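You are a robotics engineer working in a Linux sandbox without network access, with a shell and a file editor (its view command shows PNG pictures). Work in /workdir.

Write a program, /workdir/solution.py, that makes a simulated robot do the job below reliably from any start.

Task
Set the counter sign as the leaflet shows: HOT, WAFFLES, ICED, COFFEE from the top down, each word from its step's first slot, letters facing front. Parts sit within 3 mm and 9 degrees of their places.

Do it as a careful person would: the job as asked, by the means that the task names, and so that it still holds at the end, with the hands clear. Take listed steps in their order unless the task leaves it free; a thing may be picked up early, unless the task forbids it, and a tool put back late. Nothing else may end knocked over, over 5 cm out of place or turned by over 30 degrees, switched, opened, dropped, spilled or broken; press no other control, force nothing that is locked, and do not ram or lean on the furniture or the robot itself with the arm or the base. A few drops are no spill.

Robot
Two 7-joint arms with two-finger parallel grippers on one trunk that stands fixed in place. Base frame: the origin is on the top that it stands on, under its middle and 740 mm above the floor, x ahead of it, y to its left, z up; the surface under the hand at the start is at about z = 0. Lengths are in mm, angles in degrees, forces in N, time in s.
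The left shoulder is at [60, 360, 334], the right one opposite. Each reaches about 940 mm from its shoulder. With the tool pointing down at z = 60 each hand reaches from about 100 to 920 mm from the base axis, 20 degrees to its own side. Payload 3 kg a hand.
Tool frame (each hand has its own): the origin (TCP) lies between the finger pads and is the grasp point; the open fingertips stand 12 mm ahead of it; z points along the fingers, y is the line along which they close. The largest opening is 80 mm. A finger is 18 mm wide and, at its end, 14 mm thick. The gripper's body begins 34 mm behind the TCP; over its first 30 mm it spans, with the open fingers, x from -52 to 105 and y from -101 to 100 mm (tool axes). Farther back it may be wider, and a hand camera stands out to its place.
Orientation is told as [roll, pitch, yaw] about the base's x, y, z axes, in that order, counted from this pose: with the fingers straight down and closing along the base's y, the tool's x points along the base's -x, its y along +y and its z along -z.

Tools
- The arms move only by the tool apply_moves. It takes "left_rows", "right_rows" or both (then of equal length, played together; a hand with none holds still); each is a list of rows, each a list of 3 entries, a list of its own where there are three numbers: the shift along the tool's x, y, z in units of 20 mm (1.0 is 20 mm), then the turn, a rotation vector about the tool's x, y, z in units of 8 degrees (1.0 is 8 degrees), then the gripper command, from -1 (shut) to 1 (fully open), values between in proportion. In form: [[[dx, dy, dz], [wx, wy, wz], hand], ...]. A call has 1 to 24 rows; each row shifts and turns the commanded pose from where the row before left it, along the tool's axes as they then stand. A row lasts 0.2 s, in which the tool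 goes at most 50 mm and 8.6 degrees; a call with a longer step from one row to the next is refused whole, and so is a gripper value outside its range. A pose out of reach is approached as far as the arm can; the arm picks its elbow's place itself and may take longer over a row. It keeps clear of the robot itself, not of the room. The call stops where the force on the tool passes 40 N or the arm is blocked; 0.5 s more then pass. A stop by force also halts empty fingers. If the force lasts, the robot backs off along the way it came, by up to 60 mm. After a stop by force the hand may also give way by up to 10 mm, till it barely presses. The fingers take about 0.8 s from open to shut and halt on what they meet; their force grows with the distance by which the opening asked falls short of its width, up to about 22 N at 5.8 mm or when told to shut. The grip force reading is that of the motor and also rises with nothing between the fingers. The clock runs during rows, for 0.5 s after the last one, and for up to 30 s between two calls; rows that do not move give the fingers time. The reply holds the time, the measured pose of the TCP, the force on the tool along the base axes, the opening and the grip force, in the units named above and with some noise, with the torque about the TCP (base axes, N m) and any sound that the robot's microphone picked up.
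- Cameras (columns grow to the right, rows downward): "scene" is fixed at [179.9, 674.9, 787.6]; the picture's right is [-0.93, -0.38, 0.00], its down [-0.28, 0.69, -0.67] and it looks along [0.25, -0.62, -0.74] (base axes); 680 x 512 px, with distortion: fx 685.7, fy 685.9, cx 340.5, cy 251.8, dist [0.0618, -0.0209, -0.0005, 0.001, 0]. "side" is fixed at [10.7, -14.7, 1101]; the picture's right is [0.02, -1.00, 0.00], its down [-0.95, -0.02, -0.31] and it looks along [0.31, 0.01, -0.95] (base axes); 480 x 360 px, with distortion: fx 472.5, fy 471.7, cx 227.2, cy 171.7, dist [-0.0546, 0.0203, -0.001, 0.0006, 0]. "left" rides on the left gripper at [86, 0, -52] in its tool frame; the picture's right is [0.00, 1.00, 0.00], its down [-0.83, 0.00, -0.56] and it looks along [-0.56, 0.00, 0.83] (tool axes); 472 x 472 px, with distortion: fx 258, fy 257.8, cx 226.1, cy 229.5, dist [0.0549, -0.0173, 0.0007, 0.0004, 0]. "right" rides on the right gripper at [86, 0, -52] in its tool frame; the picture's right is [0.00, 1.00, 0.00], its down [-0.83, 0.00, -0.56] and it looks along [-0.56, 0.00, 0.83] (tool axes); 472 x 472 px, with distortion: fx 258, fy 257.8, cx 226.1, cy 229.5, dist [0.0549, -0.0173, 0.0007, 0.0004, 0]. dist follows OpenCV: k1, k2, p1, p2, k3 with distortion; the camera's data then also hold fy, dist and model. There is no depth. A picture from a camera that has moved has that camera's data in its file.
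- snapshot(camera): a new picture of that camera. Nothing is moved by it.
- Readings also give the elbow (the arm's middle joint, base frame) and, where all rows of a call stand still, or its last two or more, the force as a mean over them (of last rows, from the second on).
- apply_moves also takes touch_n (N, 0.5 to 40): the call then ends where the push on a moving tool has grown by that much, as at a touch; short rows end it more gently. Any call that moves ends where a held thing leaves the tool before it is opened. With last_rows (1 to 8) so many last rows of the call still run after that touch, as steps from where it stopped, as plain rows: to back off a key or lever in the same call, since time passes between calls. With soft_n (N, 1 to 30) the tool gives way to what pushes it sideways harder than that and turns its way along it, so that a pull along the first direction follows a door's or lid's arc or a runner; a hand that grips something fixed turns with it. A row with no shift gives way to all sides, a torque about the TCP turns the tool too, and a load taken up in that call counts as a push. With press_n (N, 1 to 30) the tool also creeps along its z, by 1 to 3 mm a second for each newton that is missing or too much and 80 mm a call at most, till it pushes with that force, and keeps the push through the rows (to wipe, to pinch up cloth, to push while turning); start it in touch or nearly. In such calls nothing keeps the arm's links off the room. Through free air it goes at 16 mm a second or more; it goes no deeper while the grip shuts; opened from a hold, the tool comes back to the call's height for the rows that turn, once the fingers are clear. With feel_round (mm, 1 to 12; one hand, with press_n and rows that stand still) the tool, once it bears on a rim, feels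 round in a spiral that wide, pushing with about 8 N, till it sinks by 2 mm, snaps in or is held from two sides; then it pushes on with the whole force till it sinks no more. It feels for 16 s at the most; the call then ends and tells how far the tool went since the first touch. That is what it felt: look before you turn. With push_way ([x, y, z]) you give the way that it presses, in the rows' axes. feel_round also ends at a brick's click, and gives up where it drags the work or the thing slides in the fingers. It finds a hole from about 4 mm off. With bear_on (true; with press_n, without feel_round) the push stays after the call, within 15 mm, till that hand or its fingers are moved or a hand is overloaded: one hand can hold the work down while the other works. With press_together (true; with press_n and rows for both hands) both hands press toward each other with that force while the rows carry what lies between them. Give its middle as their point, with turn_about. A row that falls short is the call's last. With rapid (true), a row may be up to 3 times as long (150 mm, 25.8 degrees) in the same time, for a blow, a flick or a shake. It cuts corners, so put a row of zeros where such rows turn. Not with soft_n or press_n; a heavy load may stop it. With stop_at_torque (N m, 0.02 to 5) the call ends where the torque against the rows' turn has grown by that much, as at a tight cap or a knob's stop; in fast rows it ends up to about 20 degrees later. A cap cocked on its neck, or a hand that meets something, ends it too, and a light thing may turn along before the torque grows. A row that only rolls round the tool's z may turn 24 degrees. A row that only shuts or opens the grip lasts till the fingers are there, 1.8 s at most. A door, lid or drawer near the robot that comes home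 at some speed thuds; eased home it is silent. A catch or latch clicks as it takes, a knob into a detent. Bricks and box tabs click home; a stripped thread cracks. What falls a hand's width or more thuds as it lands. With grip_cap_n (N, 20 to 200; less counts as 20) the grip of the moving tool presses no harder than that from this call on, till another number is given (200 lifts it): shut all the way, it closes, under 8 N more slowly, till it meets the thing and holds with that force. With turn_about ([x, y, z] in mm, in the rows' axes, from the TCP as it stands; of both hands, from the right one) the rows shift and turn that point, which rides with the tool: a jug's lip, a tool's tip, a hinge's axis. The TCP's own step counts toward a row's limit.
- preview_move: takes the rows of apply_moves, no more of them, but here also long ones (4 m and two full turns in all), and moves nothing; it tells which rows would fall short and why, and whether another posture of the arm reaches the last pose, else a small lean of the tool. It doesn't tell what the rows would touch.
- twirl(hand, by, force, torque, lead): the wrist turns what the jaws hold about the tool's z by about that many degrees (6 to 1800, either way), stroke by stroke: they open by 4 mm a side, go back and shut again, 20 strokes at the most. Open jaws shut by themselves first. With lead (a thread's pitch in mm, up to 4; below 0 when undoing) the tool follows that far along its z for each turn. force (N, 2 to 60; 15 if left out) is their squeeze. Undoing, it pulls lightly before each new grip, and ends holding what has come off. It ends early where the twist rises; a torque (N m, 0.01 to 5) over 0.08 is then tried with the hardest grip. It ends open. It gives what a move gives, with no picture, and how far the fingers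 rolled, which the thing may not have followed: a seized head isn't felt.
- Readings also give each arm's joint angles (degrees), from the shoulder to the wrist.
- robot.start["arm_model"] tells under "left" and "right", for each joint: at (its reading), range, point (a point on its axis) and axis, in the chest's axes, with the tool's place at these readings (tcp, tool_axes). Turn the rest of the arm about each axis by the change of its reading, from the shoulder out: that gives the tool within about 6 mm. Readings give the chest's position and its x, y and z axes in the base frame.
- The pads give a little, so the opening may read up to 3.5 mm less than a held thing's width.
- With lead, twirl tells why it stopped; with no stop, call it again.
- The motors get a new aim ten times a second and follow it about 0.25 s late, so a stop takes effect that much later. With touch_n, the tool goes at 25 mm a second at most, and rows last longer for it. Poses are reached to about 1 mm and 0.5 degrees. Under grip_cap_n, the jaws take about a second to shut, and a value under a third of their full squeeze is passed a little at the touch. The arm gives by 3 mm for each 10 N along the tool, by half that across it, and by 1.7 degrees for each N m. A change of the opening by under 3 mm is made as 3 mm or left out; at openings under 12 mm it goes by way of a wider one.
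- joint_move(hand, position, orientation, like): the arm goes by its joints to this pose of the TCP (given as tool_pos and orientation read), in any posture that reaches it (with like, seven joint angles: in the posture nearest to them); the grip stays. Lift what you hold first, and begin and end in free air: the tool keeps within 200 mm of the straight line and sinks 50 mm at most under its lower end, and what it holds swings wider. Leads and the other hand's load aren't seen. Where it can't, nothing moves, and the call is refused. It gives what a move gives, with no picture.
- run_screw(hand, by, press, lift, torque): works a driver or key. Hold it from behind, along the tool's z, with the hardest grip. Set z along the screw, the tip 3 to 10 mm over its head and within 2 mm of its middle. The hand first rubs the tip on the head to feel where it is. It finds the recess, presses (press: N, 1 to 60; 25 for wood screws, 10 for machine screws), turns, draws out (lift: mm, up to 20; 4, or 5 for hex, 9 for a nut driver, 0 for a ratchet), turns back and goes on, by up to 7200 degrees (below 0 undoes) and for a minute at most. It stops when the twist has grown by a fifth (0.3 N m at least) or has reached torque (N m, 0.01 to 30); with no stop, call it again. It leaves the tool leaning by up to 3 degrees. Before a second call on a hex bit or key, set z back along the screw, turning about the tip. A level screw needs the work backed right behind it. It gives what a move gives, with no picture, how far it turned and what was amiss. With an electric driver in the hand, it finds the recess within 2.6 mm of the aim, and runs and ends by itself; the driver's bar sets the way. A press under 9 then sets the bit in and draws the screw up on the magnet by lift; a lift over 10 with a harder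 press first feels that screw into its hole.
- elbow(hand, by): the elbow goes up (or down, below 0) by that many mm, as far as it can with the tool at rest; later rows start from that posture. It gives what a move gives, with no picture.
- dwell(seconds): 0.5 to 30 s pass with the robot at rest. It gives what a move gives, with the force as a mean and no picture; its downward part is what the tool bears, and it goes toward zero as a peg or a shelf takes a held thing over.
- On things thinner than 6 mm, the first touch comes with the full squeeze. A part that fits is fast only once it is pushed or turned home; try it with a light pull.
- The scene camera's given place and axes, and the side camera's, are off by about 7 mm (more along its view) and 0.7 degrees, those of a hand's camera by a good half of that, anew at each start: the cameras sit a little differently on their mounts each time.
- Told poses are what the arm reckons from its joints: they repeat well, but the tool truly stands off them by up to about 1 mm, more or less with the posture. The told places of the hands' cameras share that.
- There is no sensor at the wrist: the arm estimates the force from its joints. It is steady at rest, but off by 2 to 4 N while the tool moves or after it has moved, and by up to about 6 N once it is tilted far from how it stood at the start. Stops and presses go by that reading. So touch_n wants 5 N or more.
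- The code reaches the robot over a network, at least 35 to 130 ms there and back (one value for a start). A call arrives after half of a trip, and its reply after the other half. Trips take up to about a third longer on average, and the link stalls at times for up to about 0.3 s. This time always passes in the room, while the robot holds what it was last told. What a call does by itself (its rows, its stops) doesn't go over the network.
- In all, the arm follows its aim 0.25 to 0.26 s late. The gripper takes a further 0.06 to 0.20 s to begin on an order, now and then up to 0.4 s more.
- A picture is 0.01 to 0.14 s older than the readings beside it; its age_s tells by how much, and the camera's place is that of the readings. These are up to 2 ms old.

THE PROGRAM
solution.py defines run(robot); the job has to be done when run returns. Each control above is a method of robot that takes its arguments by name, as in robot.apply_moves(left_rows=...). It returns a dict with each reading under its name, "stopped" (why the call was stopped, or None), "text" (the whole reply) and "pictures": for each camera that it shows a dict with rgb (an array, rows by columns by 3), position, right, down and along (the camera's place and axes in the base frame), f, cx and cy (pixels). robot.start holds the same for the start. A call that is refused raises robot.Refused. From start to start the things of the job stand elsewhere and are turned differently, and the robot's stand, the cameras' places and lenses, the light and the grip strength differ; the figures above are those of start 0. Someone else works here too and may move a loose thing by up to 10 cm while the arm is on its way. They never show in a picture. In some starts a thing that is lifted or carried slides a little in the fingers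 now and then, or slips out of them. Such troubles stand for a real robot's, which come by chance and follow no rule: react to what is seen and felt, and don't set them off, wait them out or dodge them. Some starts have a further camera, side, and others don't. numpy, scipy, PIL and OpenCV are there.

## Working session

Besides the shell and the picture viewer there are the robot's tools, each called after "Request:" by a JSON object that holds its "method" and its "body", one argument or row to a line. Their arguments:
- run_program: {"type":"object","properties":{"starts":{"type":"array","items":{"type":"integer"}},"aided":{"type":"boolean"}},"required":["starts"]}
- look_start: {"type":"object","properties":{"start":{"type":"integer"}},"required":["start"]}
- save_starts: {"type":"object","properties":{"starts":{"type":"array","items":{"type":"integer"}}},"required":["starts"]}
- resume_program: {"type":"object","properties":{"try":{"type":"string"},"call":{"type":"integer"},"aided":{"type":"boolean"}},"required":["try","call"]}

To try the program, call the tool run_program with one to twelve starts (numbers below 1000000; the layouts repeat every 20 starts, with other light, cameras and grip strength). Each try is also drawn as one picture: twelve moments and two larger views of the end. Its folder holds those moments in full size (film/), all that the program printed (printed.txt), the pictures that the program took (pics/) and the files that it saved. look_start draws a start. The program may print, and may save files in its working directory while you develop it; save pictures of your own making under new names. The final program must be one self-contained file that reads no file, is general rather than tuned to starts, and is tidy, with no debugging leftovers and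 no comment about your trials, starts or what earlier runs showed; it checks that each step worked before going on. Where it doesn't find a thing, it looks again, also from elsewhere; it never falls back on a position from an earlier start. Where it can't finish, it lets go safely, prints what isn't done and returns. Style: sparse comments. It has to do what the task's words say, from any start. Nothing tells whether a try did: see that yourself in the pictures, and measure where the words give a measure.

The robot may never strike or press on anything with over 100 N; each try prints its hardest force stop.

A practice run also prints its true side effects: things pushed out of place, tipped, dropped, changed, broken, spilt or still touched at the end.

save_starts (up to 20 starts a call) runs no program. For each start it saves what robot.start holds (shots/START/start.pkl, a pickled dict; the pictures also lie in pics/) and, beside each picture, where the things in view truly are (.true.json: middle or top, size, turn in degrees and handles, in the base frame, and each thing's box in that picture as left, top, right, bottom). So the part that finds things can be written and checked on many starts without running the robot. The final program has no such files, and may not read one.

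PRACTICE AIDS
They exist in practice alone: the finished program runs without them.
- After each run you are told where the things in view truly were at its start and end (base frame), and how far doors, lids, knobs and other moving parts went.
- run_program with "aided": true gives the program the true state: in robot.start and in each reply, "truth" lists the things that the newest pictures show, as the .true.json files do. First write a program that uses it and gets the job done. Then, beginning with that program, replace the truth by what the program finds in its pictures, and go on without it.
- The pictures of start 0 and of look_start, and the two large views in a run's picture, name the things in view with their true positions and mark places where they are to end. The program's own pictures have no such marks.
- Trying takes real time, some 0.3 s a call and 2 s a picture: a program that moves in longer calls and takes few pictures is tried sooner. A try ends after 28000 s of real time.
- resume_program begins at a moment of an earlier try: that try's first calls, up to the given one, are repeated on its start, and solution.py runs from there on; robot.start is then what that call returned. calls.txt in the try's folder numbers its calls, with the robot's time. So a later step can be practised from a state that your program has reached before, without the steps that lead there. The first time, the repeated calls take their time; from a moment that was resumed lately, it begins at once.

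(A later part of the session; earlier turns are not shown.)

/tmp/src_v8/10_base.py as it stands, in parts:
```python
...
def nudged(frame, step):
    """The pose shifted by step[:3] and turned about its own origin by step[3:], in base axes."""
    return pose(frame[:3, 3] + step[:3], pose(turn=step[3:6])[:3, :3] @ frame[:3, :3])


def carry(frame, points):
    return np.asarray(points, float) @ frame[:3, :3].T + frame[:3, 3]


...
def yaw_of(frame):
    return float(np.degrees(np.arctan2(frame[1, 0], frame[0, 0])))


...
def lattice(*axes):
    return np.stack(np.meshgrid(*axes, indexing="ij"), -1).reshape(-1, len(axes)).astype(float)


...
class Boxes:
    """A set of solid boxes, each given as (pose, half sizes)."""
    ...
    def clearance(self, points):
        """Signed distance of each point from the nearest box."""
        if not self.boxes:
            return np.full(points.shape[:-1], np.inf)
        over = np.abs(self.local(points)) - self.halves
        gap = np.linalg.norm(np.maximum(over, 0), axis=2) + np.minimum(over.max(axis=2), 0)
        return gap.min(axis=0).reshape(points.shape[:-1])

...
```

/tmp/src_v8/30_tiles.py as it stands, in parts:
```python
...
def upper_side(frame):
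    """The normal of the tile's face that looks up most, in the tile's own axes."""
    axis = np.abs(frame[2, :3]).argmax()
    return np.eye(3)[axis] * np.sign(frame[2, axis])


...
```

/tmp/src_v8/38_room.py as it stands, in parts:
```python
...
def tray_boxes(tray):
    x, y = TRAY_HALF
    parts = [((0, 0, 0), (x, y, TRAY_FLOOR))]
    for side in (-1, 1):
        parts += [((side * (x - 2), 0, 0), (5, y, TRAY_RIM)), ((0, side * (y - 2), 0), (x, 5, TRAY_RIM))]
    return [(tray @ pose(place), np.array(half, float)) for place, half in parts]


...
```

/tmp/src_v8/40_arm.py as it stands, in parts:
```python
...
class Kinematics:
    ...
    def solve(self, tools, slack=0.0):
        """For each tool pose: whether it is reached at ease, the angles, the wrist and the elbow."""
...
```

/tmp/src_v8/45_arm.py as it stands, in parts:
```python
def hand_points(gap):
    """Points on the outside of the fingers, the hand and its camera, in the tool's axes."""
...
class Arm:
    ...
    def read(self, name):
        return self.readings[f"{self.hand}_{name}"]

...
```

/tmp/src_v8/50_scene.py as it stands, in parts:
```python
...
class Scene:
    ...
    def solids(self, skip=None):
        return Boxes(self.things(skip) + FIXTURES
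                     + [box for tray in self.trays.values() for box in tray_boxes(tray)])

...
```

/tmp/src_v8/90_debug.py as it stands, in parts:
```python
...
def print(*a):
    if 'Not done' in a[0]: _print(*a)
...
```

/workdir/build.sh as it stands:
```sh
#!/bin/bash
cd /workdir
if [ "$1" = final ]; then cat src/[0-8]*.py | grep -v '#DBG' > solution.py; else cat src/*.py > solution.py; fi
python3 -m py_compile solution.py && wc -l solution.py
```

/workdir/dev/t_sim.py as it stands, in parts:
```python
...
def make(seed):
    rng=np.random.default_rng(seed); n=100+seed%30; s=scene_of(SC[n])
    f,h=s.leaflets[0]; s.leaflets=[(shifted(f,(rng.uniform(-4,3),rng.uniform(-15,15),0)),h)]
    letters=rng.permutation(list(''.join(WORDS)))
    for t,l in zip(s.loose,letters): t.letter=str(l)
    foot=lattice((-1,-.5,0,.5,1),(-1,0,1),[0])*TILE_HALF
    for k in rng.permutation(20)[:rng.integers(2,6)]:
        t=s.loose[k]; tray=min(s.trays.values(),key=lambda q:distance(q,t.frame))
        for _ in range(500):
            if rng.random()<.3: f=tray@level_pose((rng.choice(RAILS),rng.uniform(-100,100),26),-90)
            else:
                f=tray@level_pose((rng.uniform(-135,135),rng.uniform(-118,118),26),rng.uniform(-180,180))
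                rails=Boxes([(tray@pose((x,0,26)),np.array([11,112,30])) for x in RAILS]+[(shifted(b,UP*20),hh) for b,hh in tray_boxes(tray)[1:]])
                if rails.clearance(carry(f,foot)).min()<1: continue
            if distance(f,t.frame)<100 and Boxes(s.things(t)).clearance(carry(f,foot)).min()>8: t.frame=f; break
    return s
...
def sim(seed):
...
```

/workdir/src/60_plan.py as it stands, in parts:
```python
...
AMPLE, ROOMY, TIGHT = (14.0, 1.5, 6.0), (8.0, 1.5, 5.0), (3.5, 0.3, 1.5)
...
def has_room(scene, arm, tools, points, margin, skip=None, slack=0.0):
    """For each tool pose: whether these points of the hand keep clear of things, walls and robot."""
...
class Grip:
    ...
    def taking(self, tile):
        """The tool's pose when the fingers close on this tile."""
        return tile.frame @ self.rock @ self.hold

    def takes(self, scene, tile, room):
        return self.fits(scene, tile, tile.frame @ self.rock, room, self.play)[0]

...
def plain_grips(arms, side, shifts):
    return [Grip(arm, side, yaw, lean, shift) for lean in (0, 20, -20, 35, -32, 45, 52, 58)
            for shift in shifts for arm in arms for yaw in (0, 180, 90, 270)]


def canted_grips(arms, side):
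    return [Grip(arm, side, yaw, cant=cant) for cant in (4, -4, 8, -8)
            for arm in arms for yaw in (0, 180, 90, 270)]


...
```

```bash
cd /workdir/dev; python3 - <<'E'
s=open('t_sim.py').read()
s=s.replace("    for k in rng.permutation(20)[:rng.integers(2,6)]:","""    hard=seed>=1000
    if hard and rng.random()<.5:
        for _ in range(200):
            a,r=rng.uniform(0,6.28),rng.uniform(15,100); st=nudged(s.stand,np.array([r*np.cos(a),r*np.sin(a),0,0,0,rng.uniform(-10,10)]))
            rim=carry(st,lattice(np.linspace(-116.5,116.5,9),np.linspace(-92,92,9),[2]))
            if st[0,3]>285 and Boxes([b for q in s.trays.values() for b in tray_boxes(q)]+s.leaflets).clearance(rim).min()>2: s.stand=st; break
    for k in rng.permutation(20)[:rng.integers(5,10) if hard else rng.integers(2,6)]:""")
s=s.replace("clearance(carry(f,foot)).min()>8:","clearance(carry(f,foot)).min()>(4 if hard else 8):")
open('t_sim.py','w').write(s)
E
export OMP_NUM_THREADS=1 OPENBLAS_NUM_THREADS=1
python3 t_sim.py 'range(82,260)' > sim_a.txt 2>&1 & python3 t_sim.py 'range(1000,1130)' > sim_b.txt 2>&1; wait; wc -l sim_?.txt;  grep -hv ' ok ' sim_a.txt sim_b.txt; grep -h ORDER sim_?.txt
```

```text
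Still running in the background as job /tmp/bash_jobs.1000/5df7b0aed160 (pid 9148).
```

```bash
cd /workdir/dev; sleep 540; wc -l sim_?.txt;  grep -hv ' ok ' sim_a.txt sim_b.txt; grep -h ORDER sim_?.txt
```

```text
 147 sim_a.txt
 129 sim_b.txt
 276 total
185 lay 5 moves 24 cant 0  STUCK Er(0,91,0) Tr(22,84,2) 44s
1109 lay 9 moves 21 cant 0  STUCK Or(-99,-57,0) Fr(-99,-91,0) 47s
```

```bash
cd /workdir/dev; cat > t_why.py <<'E'
from t_sim import *
for seed in eval(sys.argv[1]):
    j=sim(seed); s=j.scene
    for t in s.loose:
        print(t.letter,t.frame[:3,3],round(yaw_of(t.frame)))
        side=upper_side(t.frame)
        G=plain_grips(j.arms,side,[0,-1,1])+canted_grips(j.arms,side)
        U=[g for g in G if g.takes(s,t,TIGHT)]
        print('  usable',[(g.key[0][0],*g.key[4:]) for g in U])
        for g in G:
            if g.key[5:]==(0,0,0):
                tool=g.taking(t); P=hand_points(g.width+3.5); d=s.solids(t).clearance(carry(tool,P))
                print('    ',g.key[0],g.key[4],'%.1f'%d.min(),P[d.argmin()],g.arm.kinematics.solve(tool[None])[0][0],list(has_room(s,g.arm,[tool],P,-50,t)))
E
python3 t_why.py '(185,1109)'
```

```text
185 lay 5 moves 24 cant 0  STUCK Er(0,91,0) Tr(22,84,2) 42s
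E [ 367.38 -273.81   26.  ] -90
  usable []
     left 0 -21.5 [ 94.  20. -47.] True [np.True_]
     left 180 -6.4 [  2.67 -22.25  12.4 ] True [np.True_]
     left 90 -21.3 [-17.  101.  -34.5] True [np.True_]
     left 270 -21.3 [  17.  -101.   -34.5] True [np.True_]
     right 0 -21.5 [ 94.  20. -47.] True [np.True_]
     right 180 -6.4 [  2.67 -22.25  12.4 ] True [np.True_]
     right 90 -21.3 [-17.  101.  -34.5] True [np.True_]
     right 270 -21.3 [  17.  -101.   -34.5] True [np.True_]
T [ 390.38 -280.05   26.  ] -87
  usable []
     left 0 -16.9 [104.   7. -58.] True [np.True_]
     left 180 -6.6 [-8.   22.25 12.4 ] True [np.True_]
     left 90 -17.7 [ -6.  101.  -34.5] True [np.True_]
     left 270 -17.7 [   6.  -101.   -34.5] True [np.True_]
     right 0 -16.9 [104.   7. -58.] True [np.True_]
     right 180 -6.6 [-8.   22.25 12.4 ] True [np.True_]
     right 90 -17.7 [ -6.  101.  -34.5] True [np.True_]
     right 270 -17.7 [   6.  -101.   -34.5] True [np.True_]
1109 lay 9 moves 21 cant 0  STUCK Or(-99,-57,0) Fr(-99,-91,0) 45s
O [ 253.64 -393.07   26.  ] -92
  usable []
     left 0 11.9 [-9.   -9.75  2.4 ] False [np.False_]
     left 180 11.9 [9.   9.75 2.4 ] False [np.False_]
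     left 90 -4.5 [  2.67 -28.25  12.4 ] False [np.False_]
     left 270 -4.5 [-2.67 28.25 12.4 ] False [np.True_]
     right 0 11.9 [-9.   -9.75  2.4 ] False [np.False_]
     right 180 11.9 [9.   9.75 2.4 ] False [np.False_]
     right 90 -4.5 [  2.67 -28.25  12.4 ] False [np.False_]
     right 270 -4.5 [-2.67 28.25 12.4 ] False [np.True_]
F [ 252.39 -426.6    26.  ] -92
  usable []
     left 0 11.8 [9.   9.75 2.4 ] False [np.False_]
     left 180 11.8 [-9.   -9.75  2.4 ] False [np.False_]
     left 90 -4.7 [-2.67 28.25 12.4 ] False [np.False_]
     left 270 -4.7 [  2.67 -28.25  12.4 ] False [np.True_]
     right 0 11.8 [9.   9.75 2.4 ] False [np.False_]
     right 180 11.8 [-9.   -9.75  2.4 ] False [np.False_]
     right 90 -4.7 [-2.67 28.25 12.4 ] False [np.False_]
     right 270 -4.7 [  2.67 -28.25  12.4 ] False [np.True_]
```

```bash
cd /workdir; pkill -f t_sim.py; ./build.sh final; grep -c -i 'dbg' solution.py; awk 'length>108' solution.py | head; python3 -m pyflakes solution.py 2>/dev/null; md5sum solution.py; cp solution.py /tmp/final_v9.py; rm -rf /tmp/src_v9; cp -r src /tmp/src_v9; sed -n '/^class Grip/,/^def choose_move/p' solution.py
```

```text
1926 solution.py
0
c084e45c647a0408949af16c6b07a7b6  solution.py
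class Grip:
    """One way for one arm to hold a tile that rests with this side up; hold is in its frame."""

    def __init__(self, arm, side, yaw, lean=0.0, shift=0.0, cant=0.0):
        axes, half = lying_axes(side)
        along, across = half[:2] if yaw % 180 == 0 else half[1::-1]
        sin, cos = abs(np.sin(np.radians(lean))), np.cos(np.radians(lean))
        depth = min(GRIP_DEPTH + 9 * sin, 2 * half[2] - 2)
        place = (shift * max(along - 9, 0), 0, half[2] - depth + FINGERTIP * cos + 9 * sin)
        self.hold = axes @ pose(turn=UP * yaw) @ tool_pose(place, pitch=lean)
        self.arm, self.width, self.key = arm, 2 * across, (arm.hand, *side, yaw, lean, shift, cant)
        # A canted hand rocks the tile over its foot as the fingers close.
        foot = axes @ pose(-UP * half[2], UP * yaw)
        self.rock = foot @ pose(turn=(cant, 0, 0)) @ inverse(foot)
        self.play = 4 * half[2] * abs(np.sin(np.radians(cant)))

    def taking(self, tile):
        """The tool's pose when the fingers close on this tile."""
        return tile.frame @ self.rock @ self.hold

    def takes(self, scene, tile, room):
        return self.fits(scene, tile, tile.frame @ self.rock, room, self.play)[0]

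    def fits(self, scene, tile, frames, room, play=0.0):
        """At which of these poses of the tile the hand has room to come and go."""
        spare, for_fingers, for_body = room
        tools = np.asarray(frames).reshape(-1, 4, 4) @ self.hold
        good, points = tools[:, 2, 2] < -0.4, hand_points(self.width + spare + play)
        margin = np.where(points[:, 2] > -30, for_fingers, for_body)
        for height in (*(tools[:, 2, 3] + [[0], [30], [70]]), scene.safe_height() + 60):
            if good.any():
                tools[:, 2, 3] = height
                good[good] = clear(scene, self.arm, tools[good], points, margin, tile)
        return good


def plain_grips(arms, side, shifts):
    return [Grip(arm, side, yaw, lean, shift) for lean in (0, 20, -20, 35, -32, 45, 52, 58)
            for shift in shifts for arm in arms for yaw in (0, 180, 90, 270)]


def canted_grips(arms, side):
    return [Grip(arm, side, yaw, cant=cant) for cant in (4, -4, 8, -8)
            for arm in arms for yaw in (0, 180, 90, 270)]


def tipping_grips(arms, side, end):
    """Grips on a lying tile from its top (1) or its foot (-1), which also reach it standing."""
    grips = [Grip(arm, side, yaw, lean, np.sign(lean))
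             for lean in (50, -30, 46, -26) for arm in arms for yaw in (90, 270)]
    return [grip for grip in grips if grip.hold[2, 3] * end > 0]


def transfers(scene, tile, grips, side, then=None, away=0.0):
    """Grips and free places, with this side up, to which they can take the tile for a next grip."""
    spots = scene.free_spots(tile, 24 if side[2] else 32, away)[:150] if grips else []
    for first in range(0, len(spots), 6):
        rests = np.array([resting_pose(spot, side, yaw_of(scene.stand) + turn)
                          for spot in spots[first:first + 6]
                          for turn in (0, 45, -45, 90, -90, 135, -135, 180)])
        if then is not None:
            rests = rests[np.any([grip.fits(scene, tile, rests, AMPLE) for grip in then], axis=0)]
        for grip in grips if len(rests) else ():
            for rest in rests[grip.fits(scene, tile, rests, AMPLE)][:1]:
                yield grip, rest


def seating_grips(scene, arms, seat=None):
    """The grips with which a tile can be set into this seat."""
    grips = [Grip(arm, UP, yaw) for arm in arms for yaw in (0, 180)]
    return [grip for grip in grips if seat is None or (
        grip.fits(scene, None, seat, TIGHT)[0]
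        and route(scene, grip.arm, grip.arm.gate, seat @ grip.hold, with_tile(grip.hold, grip.width)))]


def plan_moves(scene, arms, tile, seating, seat=None):
    """Grips on a tile and where each takes it: to the seat, to a better pose, or just elsewhere."""
    arms = sorted(arms, key=lambda arm: np.linalg.norm(arm.kinematics.shoulder - tile.frame[:3, 3]))
    seating = sorted(seating, key=lambda grip: arms.index(grip.arm))
    side = upper_side(tile.frame)
    if side[2] > 0:
        tips = []
    elif side[2] == 0:
        tips = [(tipping_grips(arms, side, 1), UP, seating)]
    else:
        tips = [(tipping_grips(arms, flank, -1), flank, tipping_grips(arms, flank, 1))
                for flank in np.array([(1, 0, 0), (-1, 0, 0), (0, -1, 0), (0, 1, 0)])]

    def usable(grips, room):
        return [grip for grip in grips if grip.takes(scene, tile, room)]

    def elsewhere(grips):
        then = [grip for tip in tips[:2] for grip in tip[0]] or seating
        away = 70 if seat is None or tile.moves else 0
        return itertools.islice(transfers(scene, tile, grips, side, then, away), 12)

    movable = tile.moves < MOST_MOVES
    for room in (ROOMY, TIGHT):
        if seat is not None and not tips:
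            yield from ((grip, seat) for grip in usable(seating, room))
        if movable:
            for grips, new_side, then in tips:
                yield from itertools.islice(transfers(scene, tile, usable(grips, room), new_side, then), 4)
            yield from elsewhere(usable(plain_grips(arms, side, [0]), room)
                                 or usable(plain_grips(arms, side, [-1, 1]), room))
    for room in (ROOMY, TIGHT) if movable else ():
        yield from elsewhere(usable(canted_grips(arms, side), room))


def choose_move(scene, arms, tile, seating, seat=None):
```

Request:
{"method": "run_program", "body": {
  "starts": [20140,21361,22582,23703,24924,25145,26366,27587,28708,29929,30157,31377]
}}

```text
start 20140: the program ran to its end; ended at 779 s after 556 calls; force stops 0; side effects: none; picture: runs/038_start20140/film.png
truly, at the start (base frame, mm): sign stand middle [312.0, -40.0, 64.0], turned -87.0 degrees; letter c tile middle [253.0, 190.0, 26.0], turned -94.0 degrees; letter o tile middle [268.0, -313.0, 26.0], turned -90.0 degrees; letter f tile middle [362.0, 333.0, 26.0], turned -94.0 degrees; letter f tile middle [260.0, 309.0, 26.0], turned -94.0 degrees; letter e tile middle [456.0, 237.0, 26.0], turned -94.0 degrees; letter e tile middle [368.0, -403.0, 26.0], turned -90.0 degrees; letter i tile middle [268.0, -373.0, 26.0], turned -90.0 degrees; letter c tile middle [368.0, -223.0, 26.0], turned -90.0 degrees; letter e tile middle [468.0, -313.0, 26.0], turned -90.0 degrees; letter d tile middle [452.0, 177.0, 26.0], turned -94.0 degrees; letter w tile middle [397.0, 227.0, 26.0], turned 19.0 degrees; letter a tile middle [268.0, -253.0, 26.0], turned -90.0 degrees; letter f tile middle [468.0, -253.0,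 26.0], turned -90.0 degrees; letter f tile middle [468.0, -373.0, 26.0], turned -90.0 degrees; letter l tile middle [351.0, 153.0, 26.0], turned -94.0 degrees
truly, at the end (base frame, mm): sign stand middle [313.0, -40.0, 64.0], turned -87.0 degrees; letter c tile middle [286.0, 21.0, 72.0], turned -87.0 degrees; letter o tile middle [241.0, 18.0, 38.0], turned -87.0 degrees; letter f tile middle [334.0, -8.0, 106.0], turned -87.0 degrees; letter f tile middle [336.0, -39.0, 106.0], turned -87.0 degrees; letter e tile middle [247.0, -106.0, 38.0], turned -87.0 degrees; letter e tile middle [245.0, -75.0, 38.0], turned -87.0 degrees; letter i tile middle [285.0, 52.0, 72.0], turned -87.0 degrees; letter c tile middle [238.0, 50.0, 38.0], turned -87.0 degrees; letter e tile middle [288.0, -10.0, 72.0], turned -87.0 degrees; letter d tile middle [290.0, -41.0, 72.0], turned -87.0 degrees; letter w tile middle [331.0, 54.0, 106.0], turned -87.0 degrees; letter a tile middle [332.0, 23.0, 106.0], turned -87.0 degrees; letter f tile middle [244.0, -43.0, 38.0], turned -87.0 degrees; letter f tile middle [242.0, -12.0, 38.0], turned -87.0 degrees; letter l tile middle [338.0, -70.0, 106.0], turned -87.0 degrees
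COFFEE is set.
ICED is set.
WAFFLES is set.
HOT is set.

start 21361: the program ran to its end; ended at 914 s after 610 calls; force stops 0; side effects: none; picture: runs/038_start21361/film.png
truly, at the start (base frame, mm): sign stand middle [368.0, 62.0, 64.0], turned -90.0 degrees; letter c tile middle [266.0, 290.0, 26.0], turned -84.0 degrees; letter o tile middle [252.0, -237.0, 26.0], turned -88.0 degrees; letter f tile middle [350.0, 450.0, 26.0], turned -84.0 degrees; letter f tile middle [253.0, 410.0, 26.0], turned -84.0 degrees; letter e tile middle [458.0, 371.0, 26.0], turned -84.0 degrees; letter e tile middle [355.0, -324.0, 26.0], turned -88.0 degrees; letter i tile middle [254.0, -297.0, 26.0], turned -88.0 degrees; letter c tile middle [349.0, -144.0, 26.0], turned -88.0 degrees; letter e tile middle [452.0, -231.0, 26.0], turned -88.0 degrees; letter d tile middle [464.0, 311.0, 26.0], turned -84.0 degrees; letter w tile middle [314.0, 331.0, 26.0], turned 85.0 degrees; letter a tile middle [250.0, -177.0, 26.0], turned -88.0 degrees; letter f tile middle [450.0, -171.0, 26.0], turned -88.0 degrees; letter f tile middle [454.0, -291.0, 26.0], turned -88.0 degrees; letter l tile middle [368.0, 271.0, 26.0], turned -84.0 degrees
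truly, at the end (base frame, mm): sign stand middle [369.0, 62.0, 64.0], turned -90.0 degrees; letter c tile middle [346.0, 124.0, 72.0], turned -90.0 degrees; letter o tile middle [437.0, 124.0, 140.0], turned -90.0 degrees; letter f tile middle [392.0, 62.0, 106.0], turned -90.0 degrees; letter f tile middle [391.0, 93.0, 106.0], turned -90.0 degrees; letter e tile middle [300.0, 0.0, 38.0], turned -90.0 degrees; letter e tile middle [392.0, -1.0, 106.0], turned -90.0 degrees; letter i tile middle [346.0, 154.0, 72.0], turned -90.0 degrees; letter c tile middle [299.0, 155.0, 38.0], turned -90.0 degrees; letter e tile middle [346.0, 93.0, 72.0], turned -90.0 degrees; letter d tile middle [345.0, 61.0, 72.0], turned -90.0 degrees; letter w tile middle [391.0, 155.0, 106.0], turned -90.0 degrees; letter a tile middle [392.0, 124.0, 106.0], turned -90.0 degrees; letter f tile middle [299.0, 62.0, 38.0], turned -90.0 degrees; letter f tile middle [299.0, 93.0, 38.0], turned -90.0 degrees; letter l tile middle [392.0, 31.0, 106.0], turned -90.0 degrees
COFFEE is set.
ICED is set.
WAFFLES is set.
HOT is set.

start 22582: the program ran to its end; ended at 758 s after 557 calls; force stops 0; side effects: none; picture: runs/038_start22582/film.png
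truly, at the start (base frame, mm): sign stand middle [358.0, -37.0, 64.0], turned -93.0 degrees; letter c tile middle [267.0, 200.0, 26.0], turned -91.0 degrees; letter o tile middle [268.0, -313.0, 26.0], turned -90.0 degrees; letter f tile middle [370.0, 348.0, 26.0], turned -91.0 degrees; letter f tile middle [269.0, 320.0, 26.0], turned -91.0 degrees; letter e tile middle [468.0, 257.0, 26.0], turned -91.0 degrees; letter e tile middle [368.0, -403.0, 26.0], turned -90.0 degrees; letter i tile middle [268.0, -373.0, 26.0], turned -90.0 degrees; letter c tile middle [368.0, -223.0, 26.0], turned -90.0 degrees; letter e tile middle [441.0, -289.0, 26.0], turned 89.0 degrees; letter d tile middle [467.0, 197.0, 26.0], turned -91.0 degrees; letter w tile middle [314.0, 213.0, 26.0], turned 168.0 degrees; letter a tile middle [268.0, -253.0, 26.0], turned -90.0 degrees; letter f tile middle [437.0, -331.0, 26.0], turned 103.0 degrees; letter f tile middle [468.0, -373.0, 26.0], turned -90.0 degrees; letter l tile middle [367.0, 168.0, 26.0], turned -91.0 degrees
truly, at the end (base frame, mm): sign stand middle [359.0, -37.0, 64.0], turned -93.0 degrees; letter c tile middle [340.0, 26.0, 72.0], turned -94.0 degrees; letter o tile middle [431.0, 20.0, 140.0], turned -93.0 degrees; letter f tile middle [292.0, -2.0, 38.0], turned -93.0 degrees; letter f tile middle [384.0, -7.0, 106.0], turned -93.0 degrees; letter e tile middle [338.0, -5.0, 72.0], turned -93.0 degrees; letter e tile middle [288.0, -64.0, 38.0], turned -94.0 degrees; letter i tile middle [341.0, 57.0, 72.0], turned -93.0 degrees; letter c tile middle [295.0, 60.0, 38.0], turned -93.0 degrees; letter e tile middle [287.0, -94.0, 38.0], turned -93.0 degrees; letter d tile middle [336.0, -36.0, 72.0],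 turned -94.0 degrees; letter w tile middle [387.0, 54.0, 106.0], turned -93.0 degrees; letter a tile middle [386.0, 23.0, 106.0], turned -93.0 degrees; letter f tile middle [290.0, -32.0, 38.0], turned -93.0 degrees; letter f tile middle [382.0, -38.0, 106.0], turned -92.0 degrees; letter l tile middle [380.0, -69.0, 106.0], turned -94.0 degrees
COFFEE is set.
ICED is set.
WAFFLES is set.
HOT is set.

start 23703: the program ran to its end; ended at 798 s after 580 calls; force stops 0; side effects: none; picture: runs/038_start23703/film.png
truly, at the start (base frame, mm): sign stand middle [366.0, -43.0, 64.0], turned -89.0 degrees; letter c tile middle [277.0, 193.0, 26.0], turned -91.0 degrees; letter o tile middle [247.0, -317.0, 26.0], turned -92.0 degrees; letter f tile middle [379.0, 341.0, 26.0], turned -91.0 degrees; letter f tile middle [279.0, 313.0, 26.0], turned -91.0 degrees; letter e tile middle [478.0, 250.0, 26.0], turned -91.0 degrees; letter e tile middle [344.0, -410.0, 26.0], turned -92.0 degrees; letter i tile middle [245.0, -377.0, 26.0], turned -92.0 degrees; letter c tile middle [350.0, -231.0, 26.0], turned -92.0 degrees; letter e tile middle [447.0, -324.0, 26.0], turned -92.0 degrees; letter d tile middle [477.0, 190.0, 26.0], turned -91.0 degrees; letter w tile middle [414.0, 280.0, 26.0], turned -132.0 degrees; letter a tile middle [249.0, -257.0, 26.0], turned -92.0 degrees; letter f tile middle [449.0, -264.0, 26.0], turned -92.0 degrees; letter f tile middle [445.0, -384.0, 26.0], turned -92.0 degrees; letter l tile middle [377.0, 161.0, 26.0], turned -91.0 degrees
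truly, at the end (base frame, mm): sign stand middle [367.0, -43.0, 64.0], turned -89.0 degrees; letter c tile middle [342.0, 19.0, 72.0], turned -88.0 degrees; letter o tile middle [434.0, 21.0, 140.0], turned -89.0 degrees; letter f tile middle [297.0, -13.0, 38.0], turned -88.0 degrees; letter f tile middle [390.0, -42.0, 106.0], turned -89.0 degrees; letter e tile middle [343.0, -13.0, 72.0], turned -89.0 degrees; letter e tile middle [391.0, -104.0, 106.0], turned -89.0 degrees; letter i tile middle [341.0, 50.0, 72.0], turned -89.0 degrees; letter c tile middle [295.0, 48.0, 38.0], turned -89.0 degrees; letter e tile middle [299.0, -106.0, 38.0], turned -89.0 degrees; letter d tile middle [343.0, -44.0, 72.0], turned -89.0 degrees; letter w tile middle [387.0, 51.0, 106.0], turned -89.0 degrees; letter a tile middle [388.0, 19.0, 106.0], turned -89.0 degrees; letter f tile middle [388.0, -11.0, 106.0], turned -89.0 degrees; letter f tile middle [298.0, -44.0, 38.0], turned -89.0 degrees; letter l tile middle [391.0, -73.0, 106.0], turned -89.0 degrees
COFFEE is set.
ICED is set.
WAFFLES is set.
HOT is set.

start 24924: the program ran to its end; ended at 851 s after 579 calls; force stops 0; side effects: none; picture: runs/038_start24924/film.png
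truly, at the start (base frame, mm): sign stand middle [343.0, 68.0, 64.0], turned 7.0 degrees; letter c tile middle [279.0, 282.0, 26.0], turned -87.0 degrees; letter o tile middle [263.0, -219.0, 26.0], turned -89.0 degrees; letter f tile middle [370.0, 437.0, 26.0], turned -87.0 degrees; letter f tile middle [272.0, 402.0, 26.0], turned -87.0 degrees; letter e tile middle [475.0, 353.0, 26.0], turned -87.0 degrees; letter e tile middle [365.0, -307.0, 26.0], turned -89.0 degrees; letter i tile middle [264.0, -279.0, 26.0], turned -89.0 degrees; letter c tile middle [361.0, -127.0, 26.0], turned -89.0 degrees; letter e tile middle [463.0, -214.0, 26.0], turned -89.0 degrees; letter d tile middle [478.0, 293.0, 26.0], turned -87.0 degrees; letter w tile middle [315.0, 371.0, 26.0], turned -129.0 degrees; letter a tile middle [262.0, -159.0, 26.0], turned -89.0 degrees; letter f tile middle [461.0, -154.0, 26.0], turned -89.0 degrees; letter f tile middle [464.0, -274.0, 26.0], turned -89.0 degrees; letter l tile middle [380.0, 258.0, 26.0], turned -87.0 degrees
truly, at the end (base frame, mm): sign stand middle [342.0, 69.0, 64.0], turned 6.0 degrees; letter c tile middle [282.0, 40.0, 72.0], turned 6.0 degrees; letter o tile middle [273.0, 132.0, 140.0], turned 6.0 degrees; letter f tile middle [319.0, -2.0, 38.0], turned 6.0 degrees; letter f tile middle [340.0, 92.0, 106.0], turned 6.0 degrees; letter e tile middle [314.0, 43.0, 72.0], turned 6.0 degrees; letter e tile middle [381.0, 4.0, 38.0], turned 6.0 degrees; letter i tile middle [253.0, 36.0, 72.0], turned 6.0 degrees; letter c tile middle [257.0, -9.0, 38.0], turned 6.0 degrees; letter e tile middle [402.0, 98.0, 106.0], turned 6.0 degrees; letter d tile middle [345.0, 46.0, 72.0], turned 6.0 degrees; letter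 w tile middle [248.0, 82.0, 106.0], turned 6.0 degrees; letter a tile middle [278.0, 86.0, 106.0], turned 5.0 degrees; letter f tile middle [309.0, 89.0, 106.0], turned 6.0 degrees; letter f tile middle [350.0, 1.0, 38.0], turned 6.0 degrees; letter l tile middle [371.0, 95.0, 106.0], turned 6.0 degrees
COFFEE is set.
ICED is set.
WAFFLES is set.
HOT is set.

start 25145: the program ran to its end; ended at 861 s after 587 calls; force stops 0; side effects: none; picture: runs/038_start25145/film.png
truly, at the start (base frame, mm): sign stand middle [321.0, -86.0, 64.0], turned -92.0 degrees; letter c tile middle [286.0, 127.0, 26.0], turned -88.0 degrees; letter o tile middle [268.0, -363.0, 26.0], turned -90.0 degrees; letter f tile middle [381.0, 280.0, 26.0], turned -88.0 degrees; letter f tile middle [282.0, 246.0, 26.0], turned -88.0 degrees; letter e tile middle [484.0, 193.0, 26.0], turned -88.0 degrees; letter e tile middle [368.0, -453.0, 26.0], turned -90.0 degrees; letter i tile middle [268.0, -423.0, 26.0], turned -90.0 degrees; letter c tile middle [368.0, -273.0, 26.0], turned -90.0 degrees; letter e tile middle [468.0, -363.0, 26.0], turned -90.0 degrees; letter d tile middle [486.0, 133.0, 26.0], turned -88.0 degrees; letter w tile middle [337.0, 129.0, 26.0], turned 86.0 degrees; letter a tile middle [268.0, -303.0, 26.0], turned -90.0 degrees; letter f tile middle [429.0, -372.0, 26.0], turned -99.0 degrees; letter f tile middle [468.0, -423.0, 26.0], turned -90.0 degrees; letter l tile middle [387.0, 100.0, 26.0], turned -88.0 degrees
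truly, at the end (base frame, mm): sign stand middle [322.0, -86.0, 64.0], turned -92.0 degrees; letter c tile middle [301.0, -24.0, 72.0], turned -92.0 degrees; letter o tile middle [393.0, -27.0, 140.0], turned -92.0 degrees; letter f tile middle [253.0, -53.0, 38.0], turned -92.0 degrees; letter f tile middle [346.0, -57.0, 106.0], turned -92.0 degrees; letter e tile middle [252.0, -115.0, 38.0], turned -92.0 degrees; letter e tile middle [300.0, -54.0, 72.0], turned -93.0 degrees; letter i tile middle [302.0, 7.0, 72.0], turned -92.0 degrees; letter c tile middle [256.0, 9.0, 38.0], turned -92.0 degrees; letter e tile middle [342.0, -149.0, 106.0], turned -92.0 degrees; letter d tile middle [298.0, -86.0, 72.0], turned -92.0 degrees; letter w tile middle [348.0, 6.0, 106.0], turned -92.0 degrees; letter a tile middle [347.0, -26.0, 106.0], turned -92.0 degrees; letter f tile middle [253.0, -84.0, 38.0], turned -92.0 degrees; letter f tile middle [345.0, -87.0, 106.0], turned -92.0 degrees; letter l tile middle [344.0, -118.0, 106.0], turned -92.0 degrees
COFFEE is set.
ICED is set.
WAFFLES is set.
HOT is set.

start 26366: the program ran to its end; ended at 944 s after 643 calls; force stops 0; side effects: none; picture: runs/038_start26366/film.png
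truly, at the start (base frame, mm): sign stand middle [329.0, -43.0, 64.0], turned -88.0 degrees; letter c tile middle [247.0, 179.0, 26.0], turned -88.0 degrees; letter o tile middle [263.0, -316.0, 26.0], turned -90.0 degrees; letter f tile middle [341.0, 333.0, 26.0], turned -88.0 degrees; letter f tile middle [242.0, 299.0, 26.0], turned -88.0 degrees; letter e tile middle [444.0, 247.0, 26.0], turned -88.0 degrees; letter e tile middle [363.0, -406.0, 26.0], turned -90.0 degrees; letter i tile middle [263.0, -376.0, 26.0], turned -90.0 degrees; letter c tile middle [363.0, -226.0, 26.0], turned -90.0 degrees; letter e tile middle [463.0, -316.0, 26.0], turned -90.0 degrees; letter d tile middle [447.0, 187.0, 26.0], turned -88.0 degrees; letter w tile middle [284.0, 263.0, 26.0], turned -76.0 degrees; letter a tile middle [263.0, -256.0, 26.0], turned -90.0 degrees; letter f tile middle [431.0, -311.0, 26.0], turned 176.0 degrees; letter f tile middle [463.0, -376.0, 26.0], turned -90.0 degrees; letter l tile middle [348.0, 153.0, 26.0], turned -88.0 degrees
truly, at the end (base frame, mm): sign stand middle [331.0, -43.0, 64.0], turned -89.0 degrees; letter c tile middle [307.0, 19.0, 72.0], turned -89.0 degrees; letter o tile middle [398.0, 20.0, 140.0], turned -89.0 degrees; letter f tile middle [261.0, -44.0, 38.0], turned -89.0 degrees; letter f tile middle [354.0, -42.0, 106.0], turned -89.0 degrees; letter e tile middle [263.0, -106.0, 38.0], turned -89.0 degrees; letter e tile middle [307.0, -12.0, 72.0], turned -89.0 degrees; letter i tile middle [305.0, 49.0, 72.0], turned -88.0 degrees; letter c tile middle [259.0, 49.0, 38.0], turned -88.0 degrees; letter e tile middle [355.0, -104.0, 106.0], turned -89.0 degrees; letter d tile middle [307.0, -44.0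, 72.0], turned -89.0 degrees; letter w tile middle [352.0, 50.0, 106.0], turned -89.0 degrees; letter a tile middle [353.0, 19.0, 106.0], turned -89.0 degrees; letter f tile middle [261.0, -12.0, 38.0], turned -89.0 degrees; letter f tile middle [353.0, -12.0, 106.0], turned -89.0 degrees; letter l tile middle [354.0, -73.0, 106.0], turned -89.0 degrees
COFFEE is set.
ICED is set.
WAFFLES is set.
HOT is set.

start 27587: the program ran to its end; ended at 892 s after 619 calls; force stops 0; side effects: none; picture: runs/038_start27587/film.png
truly, at the start (base frame, mm): sign stand middle [318.0, -38.0, 64.0], turned -90.0 degrees; letter c tile middle [254.0, 188.0, 26.0], turned -83.0 degrees; letter o tile middle [211.0, -318.0, 26.0], turned -89.0 degrees; letter f tile middle [335.0, 349.0, 26.0], turned -83.0 degrees; letter f tile middle [239.0, 307.0, 26.0], turned -83.0 degrees; letter e tile middle [445.0, 272.0, 26.0], turned -83.0 degrees; letter e tile middle [313.0, -406.0, 26.0], turned -89.0 degrees; letter i tile middle [212.0, -378.0, 26.0], turned -89.0 degrees; letter c tile middle [310.0, -226.0, 26.0], turned -89.0 degrees; letter e tile middle [411.0, -314.0, 26.0], turned -89.0 degrees; letter d tile middle [453.0, 213.0, 26.0], turned -83.0 degrees; letter w tile middle [372.0, 252.0, 26.0], turned 90.0 degrees; letter a tile middle [210.0, -258.0, 26.0], turned -89.0 degrees; letter f tile middle [410.0, -254.0, 26.0], turned -89.0 degrees; letter f tile middle [412.0, -374.0, 26.0], turned -89.0 degrees; letter l tile middle [357.0, 170.0, 26.0], turned -83.0 degrees
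truly, at the end (base frame, mm): sign stand middle [319.0, -38.0, 64.0], turned -90.0 degrees; letter c tile middle [250.0, 55.0, 38.0], turned -90.0 degrees; letter o tile middle [388.0, 24.0, 140.0], turned -90.0 degrees; letter f tile middle [342.0, -7.0, 106.0], turned -90.0 degrees; letter f tile middle [341.0, -38.0, 106.0], turned -90.0 degrees; letter e tile middle [249.0, -99.0, 38.0], turned -90.0 degrees; letter e tile middle [341.0, -99.0, 106.0], turned -90.0 degrees; letter i tile middle [296.0, 55.0, 72.0], turned -90.0 degrees; letter c tile middle [296.0, 24.0, 72.0], turned -90.0 degrees; letter e tile middle [249.0, -68.0, 38.0], turned -90.0 degrees; letter d tile middle [296.0, -38.0, 72.0], turned -90.0 degrees; letter w tile middle [342.0, 55.0, 106.0], turned -90.0 degrees; letter a tile middle [342.0, 24.0, 106.0], turned -90.0 degrees; letter f tile middle [249.0, -37.0, 38.0], turned -90.0 degrees; letter f tile middle [249.0, -6.0, 38.0], turned -91.0 degrees; letter l tile middle [341.0, -69.0, 106.0], turned -90.0 degrees
COFFEE is set.
ICED is set.
WAFFLES is set.
HOT is set.

start 28708: the program ran to its end; ended at 749 s after 527 calls; force stops 0; side effects: none; picture: runs/038_start28708/film.png
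truly, at the start (base frame, mm): sign stand middle [361.0, 11.0, 64.0], turned -90.0 degrees; letter c tile middle [286.0, 240.0, 26.0], turned -94.0 degrees; letter o tile middle [257.0, -263.0, 26.0], turned -95.0 degrees; letter f tile middle [395.0, 383.0, 26.0], turned -94.0 degrees; letter f tile middle [294.0, 359.0, 26.0], turned -94.0 degrees; letter e tile middle [489.0, 287.0, 26.0], turned -94.0 degrees; letter e tile middle [349.0, -362.0, 26.0], turned -95.0 degrees; letter i tile middle [252.0, -323.0, 26.0], turned -95.0 degrees; letter c tile middle [364.0, -182.0, 26.0], turned -95.0 degrees; letter e tile middle [456.0, -280.0, 26.0], turned -95.0 degrees; letter d tile middle [486.0, 227.0, 26.0], turned -94.0 degrees; letter w tile middle [349.0, 347.0, 26.0], turned 60.0 degrees; letter a tile middle [262.0, -204.0, 26.0], turned -95.0 degrees; letter f tile middle [461.0, -221.0, 26.0], turned -95.0 degrees; letter f tile middle [451.0, -340.0, 26.0], turned -95.0 degrees; letter l tile middle [384.0, 203.0, 26.0], turned -94.0 degrees
truly, at the end (base frame, mm): sign stand middle [362.0, 11.0, 64.0], turned -91.0 degrees; letter c tile middle [339.0, 73.0, 72.0], turned -90.0 degrees; letter o tile middle [432.0, 72.0, 140.0], turned -90.0 degrees; letter f tile middle [293.0, 43.0, 38.0], turned -90.0 degrees; letter f tile middle [385.0, 12.0, 106.0], turned -90.0 degrees; letter e tile middle [339.0, 42.0, 72.0], turned -90.0 degrees; letter e tile middle [384.0, -51.0, 106.0], turned -91.0 degrees; letter i tile middle [339.0, 105.0, 72.0], turned -90.0 degrees; letter c tile middle [294.0, 106.0, 38.0], turned -90.0 degrees; letter e tile middle [293.0, -50.0, 38.0], turned -91.0 degrees; letter d tile middle [339.0, 11.0, 72.0],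 turned -90.0 degrees; letter w tile middle [386.0, 104.0, 106.0], turned -91.0 degrees; letter a tile middle [385.0, 73.0, 106.0], turned -91.0 degrees; letter f tile middle [386.0, 42.0, 106.0], turned -91.0 degrees; letter f tile middle [293.0, 12.0, 38.0], turned -91.0 degrees; letter l tile middle [385.0, -20.0, 106.0], turned -91.0 degrees
COFFEE is set.
ICED is set.
WAFFLES is set.
HOT is set.

start 29929: the program ran to its end; ended at 913 s after 640 calls; force stops 0; side effects: none; picture: runs/038_start29929/film.png
truly, at the start (base frame, mm): sign stand middle [350.0, -41.0, 64.0], turned -89.0 degrees; letter c tile middle [269.0, 176.0, 26.0], turned -90.0 degrees; letter o tile middle [255.0, -333.0, 26.0], turned -92.0 degrees; letter f tile middle [370.0, 326.0, 26.0], turned -90.0 degrees; letter f tile middle [270.0, 296.0, 26.0], turned -90.0 degrees; letter e tile middle [469.0, 235.0, 26.0], turned -90.0 degrees; letter e tile middle [352.0, -426.0, 26.0], turned -92.0 degrees; letter i tile middle [253.0, -393.0, 26.0], turned -92.0 degrees; letter c tile middle [358.0, -246.0, 26.0], turned -92.0 degrees; letter e tile middle [429.0, -324.0, 26.0], turned -34.0 degrees; letter d tile middle [469.0, 175.0, 26.0], turned -90.0 degrees; letter w tile middle [430.0, 216.0, 26.0], turned 106.0 degrees; letter a tile middle [257.0, -273.0, 26.0], turned -92.0 degrees; letter f tile middle [487.0, -295.0, 26.0], turned -92.0 degrees; letter f tile middle [453.0, -400.0, 26.0], turned -92.0 degrees; letter l tile middle [369.0, 146.0, 26.0], turned -90.0 degrees
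truly, at the end (base frame, mm): sign stand middle [353.0, -41.0, 64.0], turned -89.0 degrees; letter c tile middle [328.0, 21.0, 72.0], turned -89.0 degrees; letter o tile middle [420.0, 22.0, 140.0], turned -89.0 degrees; letter f tile middle [282.0, -10.0, 38.0], turned -89.0 degrees; letter f tile middle [375.0, -9.0, 106.0], turned -89.0 degrees; letter e tile middle [285.0, -104.0, 38.0], turned -89.0 degrees; letter e tile middle [376.0, -102.0, 106.0], turned -89.0 degrees; letter i tile middle [328.0, 51.0, 72.0], turned -89.0 degrees; letter c tile middle [281.0, 51.0, 38.0], turned -89.0 degrees; letter e tile middle [283.0, -73.0, 38.0], turned -89.0 degrees; letter d tile middle [329.0, -41.0, 72.0], turned -89.0 degrees; letter w tile middle [374.0, 52.0, 106.0], turned -89.0 degrees; letter a tile middle [374.0, 21.0, 106.0], turned -89.0 degrees; letter f tile middle [375.0, -40.0, 106.0], turned -90.0 degrees; letter f tile middle [283.0, -41.0, 38.0], turned -89.0 degrees; letter l tile middle [375.0, -71.0, 106.0], turned -89.0 degrees
COFFEE is set.
ICED is set.
WAFFLES is set.
HOT is set.

start 30157: the program ran to its end; ended at 846 s after 582 calls; force stops 0; side effects: none; picture: runs/038_start30157/film.png
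truly, at the start (base frame, mm): sign stand middle [330.0, -34.0, 64.0], turned -90.0 degrees; letter c tile middle [268.0, 177.0, 26.0], turned -90.0 degrees; letter o tile middle [268.0, -313.0, 26.0], turned -90.0 degrees; letter f tile middle [368.0, 327.0, 26.0], turned -90.0 degrees; letter f tile middle [268.0, 297.0, 26.0], turned -90.0 degrees; letter e tile middle [468.0, 237.0, 26.0], turned -90.0 degrees; letter e tile middle [368.0, -403.0, 26.0], turned -90.0 degrees; letter i tile middle [268.0, -373.0, 26.0], turned -90.0 degrees; letter c tile middle [368.0, -223.0, 26.0], turned -90.0 degrees; letter e tile middle [469.0, -334.0, 26.0], turned -90.0 degrees; letter d tile middle [468.0, 177.0, 26.0], turned -90.0 degrees; letter w tile middle [428.0, 288.0, 26.0], turned -153.0 degrees; letter a tile middle [268.0, -253.0, 26.0], turned -90.0 degrees; letter f tile middle [430.0, -251.0, 26.0], turned 100.0 degrees; letter f tile middle [468.0, -373.0, 26.0], turned -90.0 degrees; letter l tile middle [368.0, 147.0, 26.0], turned -90.0 degrees
truly, at the end (base frame, mm): sign stand middle [334.0, -34.0, 64.0], turned -90.0 degrees; letter c tile middle [310.0, 29.0, 72.0], turned -90.0 degrees; letter o tile middle [402.0, 28.0, 140.0], turned -90.0 degrees; letter f tile middle [265.0, -2.0, 38.0], turned -90.0 degrees; letter f tile middle [264.0, -33.0, 38.0], turned -90.0 degrees; letter e tile middle [264.0, -95.0, 38.0], turned -90.0 degrees; letter e tile middle [264.0, -64.0, 38.0], turned -90.0 degrees; letter i tile middle [310.0, 59.0, 72.0], turned -90.0 degrees; letter c tile middle [265.0, 60.0, 38.0], turned -90.0 degrees; letter e tile middle [356.0, -96.0, 106.0], turned -91.0 degrees; letter d tile middle [310.0, -33.0, 72.0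], turned -90.0 degrees; letter w tile middle [357.0, 59.0, 106.0], turned -90.0 degrees; letter a tile middle [357.0, 28.0, 106.0], turned -90.0 degrees; letter f tile middle [356.0, -3.0, 106.0], turned -90.0 degrees; letter f tile middle [356.0, -33.0, 106.0], turned -90.0 degrees; letter l tile middle [356.0, -65.0, 106.0], turned -90.0 degrees
COFFEE is set.
ICED is set.
WAFFLES is set.
HOT is set.

start 31377: the program ran to its end; ended at 805 s after 566 calls; force stops 0; side effects: none; picture: runs/038_start31377/film.png
truly, at the start (base frame, mm): sign stand middle [330.0, -34.0, 64.0], turned -90.0 degrees; letter c tile middle [268.0, 177.0, 26.0], turned -90.0 degrees; letter o tile middle [268.0, -313.0, 26.0], turned -90.0 degrees; letter f tile middle [368.0, 327.0, 26.0], turned -90.0 degrees; letter f tile middle [268.0, 297.0, 26.0], turned -90.0 degrees; letter e tile middle [468.0, 237.0, 26.0], turned -90.0 degrees; letter e tile middle [368.0, -403.0, 26.0], turned -90.0 degrees; letter i tile middle [268.0, -373.0, 26.0], turned -90.0 degrees; letter c tile middle [368.0, -223.0, 26.0], turned -90.0 degrees; letter e tile middle [469.0, -334.0, 26.0], turned -90.0 degrees; letter d tile middle [468.0, 177.0, 26.0], turned -90.0 degrees; letter w tile middle [428.0, 288.0, 26.0], turned -153.0 degrees; letter a tile middle [268.0, -253.0, 26.0], turned -90.0 degrees; letter f tile middle [430.0, -251.0, 26.0], turned 100.0 degrees; letter f tile middle [468.0, -373.0, 26.0], turned -90.0 degrees; letter l tile middle [368.0, 147.0, 26.0], turned -90.0 degrees
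truly, at the end (base frame, mm): sign stand middle [332.0, -34.0, 64.0], turned -90.0 degrees; letter c tile middle [310.0, 29.0, 72.0], turned -90.0 degrees; letter o tile middle [402.0, 28.0, 140.0], turned -90.0 degrees; letter f tile middle [263.0, -2.0, 38.0], turned -90.0 degrees; letter f tile middle [355.0, -2.0, 106.0], turned -90.0 degrees; letter e tile middle [263.0, -96.0, 38.0], turned -90.0 degrees; letter e tile middle [263.0, -64.0, 38.0], turned -90.0 degrees; letter i tile middle [309.0, 59.0, 72.0], turned -90.0 degrees; letter c tile middle [263.0, 59.0, 38.0], turned -90.0 degrees; letter e tile middle [356.0, -95.0, 106.0], turned -90.0 degrees; letter d tile middle [309.0, -34.0, 72.0], turned -90.0 degrees; letter w tile middle [355.0, 59.0, 106.0], turned -90.0 degrees; letter a tile middle [355.0, 28.0, 106.0], turned -90.0 degrees; letter f tile middle [356.0, -34.0, 106.0], turned -90.0 degrees; letter f tile middle [263.0, -34.0, 38.0], turned -90.0 degrees; letter l tile middle [355.0, -65.0, 106.0], turned -90.0 degrees
COFFEE is set.
ICED is set.
WAFFLES is set.
HOT is set.
```

```bash
cd /workdir; cat dev/ends.py; python3 dev/ends.py 038; md5sum solution.py
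```

```text
import sys,glob,cv2,numpy as np,json,re,os
ims=[]
for d in sorted(glob.glob(f'/workdir/runs/{sys.argv[1]}_*')):
    f=sorted(glob.glob(d+'/pics/*.png'),key=lambda p:int(re.match(r'\d+',os.path.basename(p)).group()))[-1]
    im=cv2.rotate(cv2.imread(f),cv2.ROTATE_180).astype(np.float32)
    im=(255*np.clip(im/np.percentile(im,99),0,1)**.75).astype(np.uint8)
    im=cv2.resize(im,(400,400),interpolation=cv2.INTER_AREA); cv2.putText(im,d.split('start')[1],(5,25),0,.8,(0,0,255),2); ims.append(im)
while len(ims)%4: ims.append(ims[0]*0)
cv2.imwrite('/workdir/view/ends.png',np.vstack([np.hstack(ims[i:i+4]) for i in range(0,len(ims),4)]))
c084e45c647a0408949af16c6b07a7b6  solution.py
```

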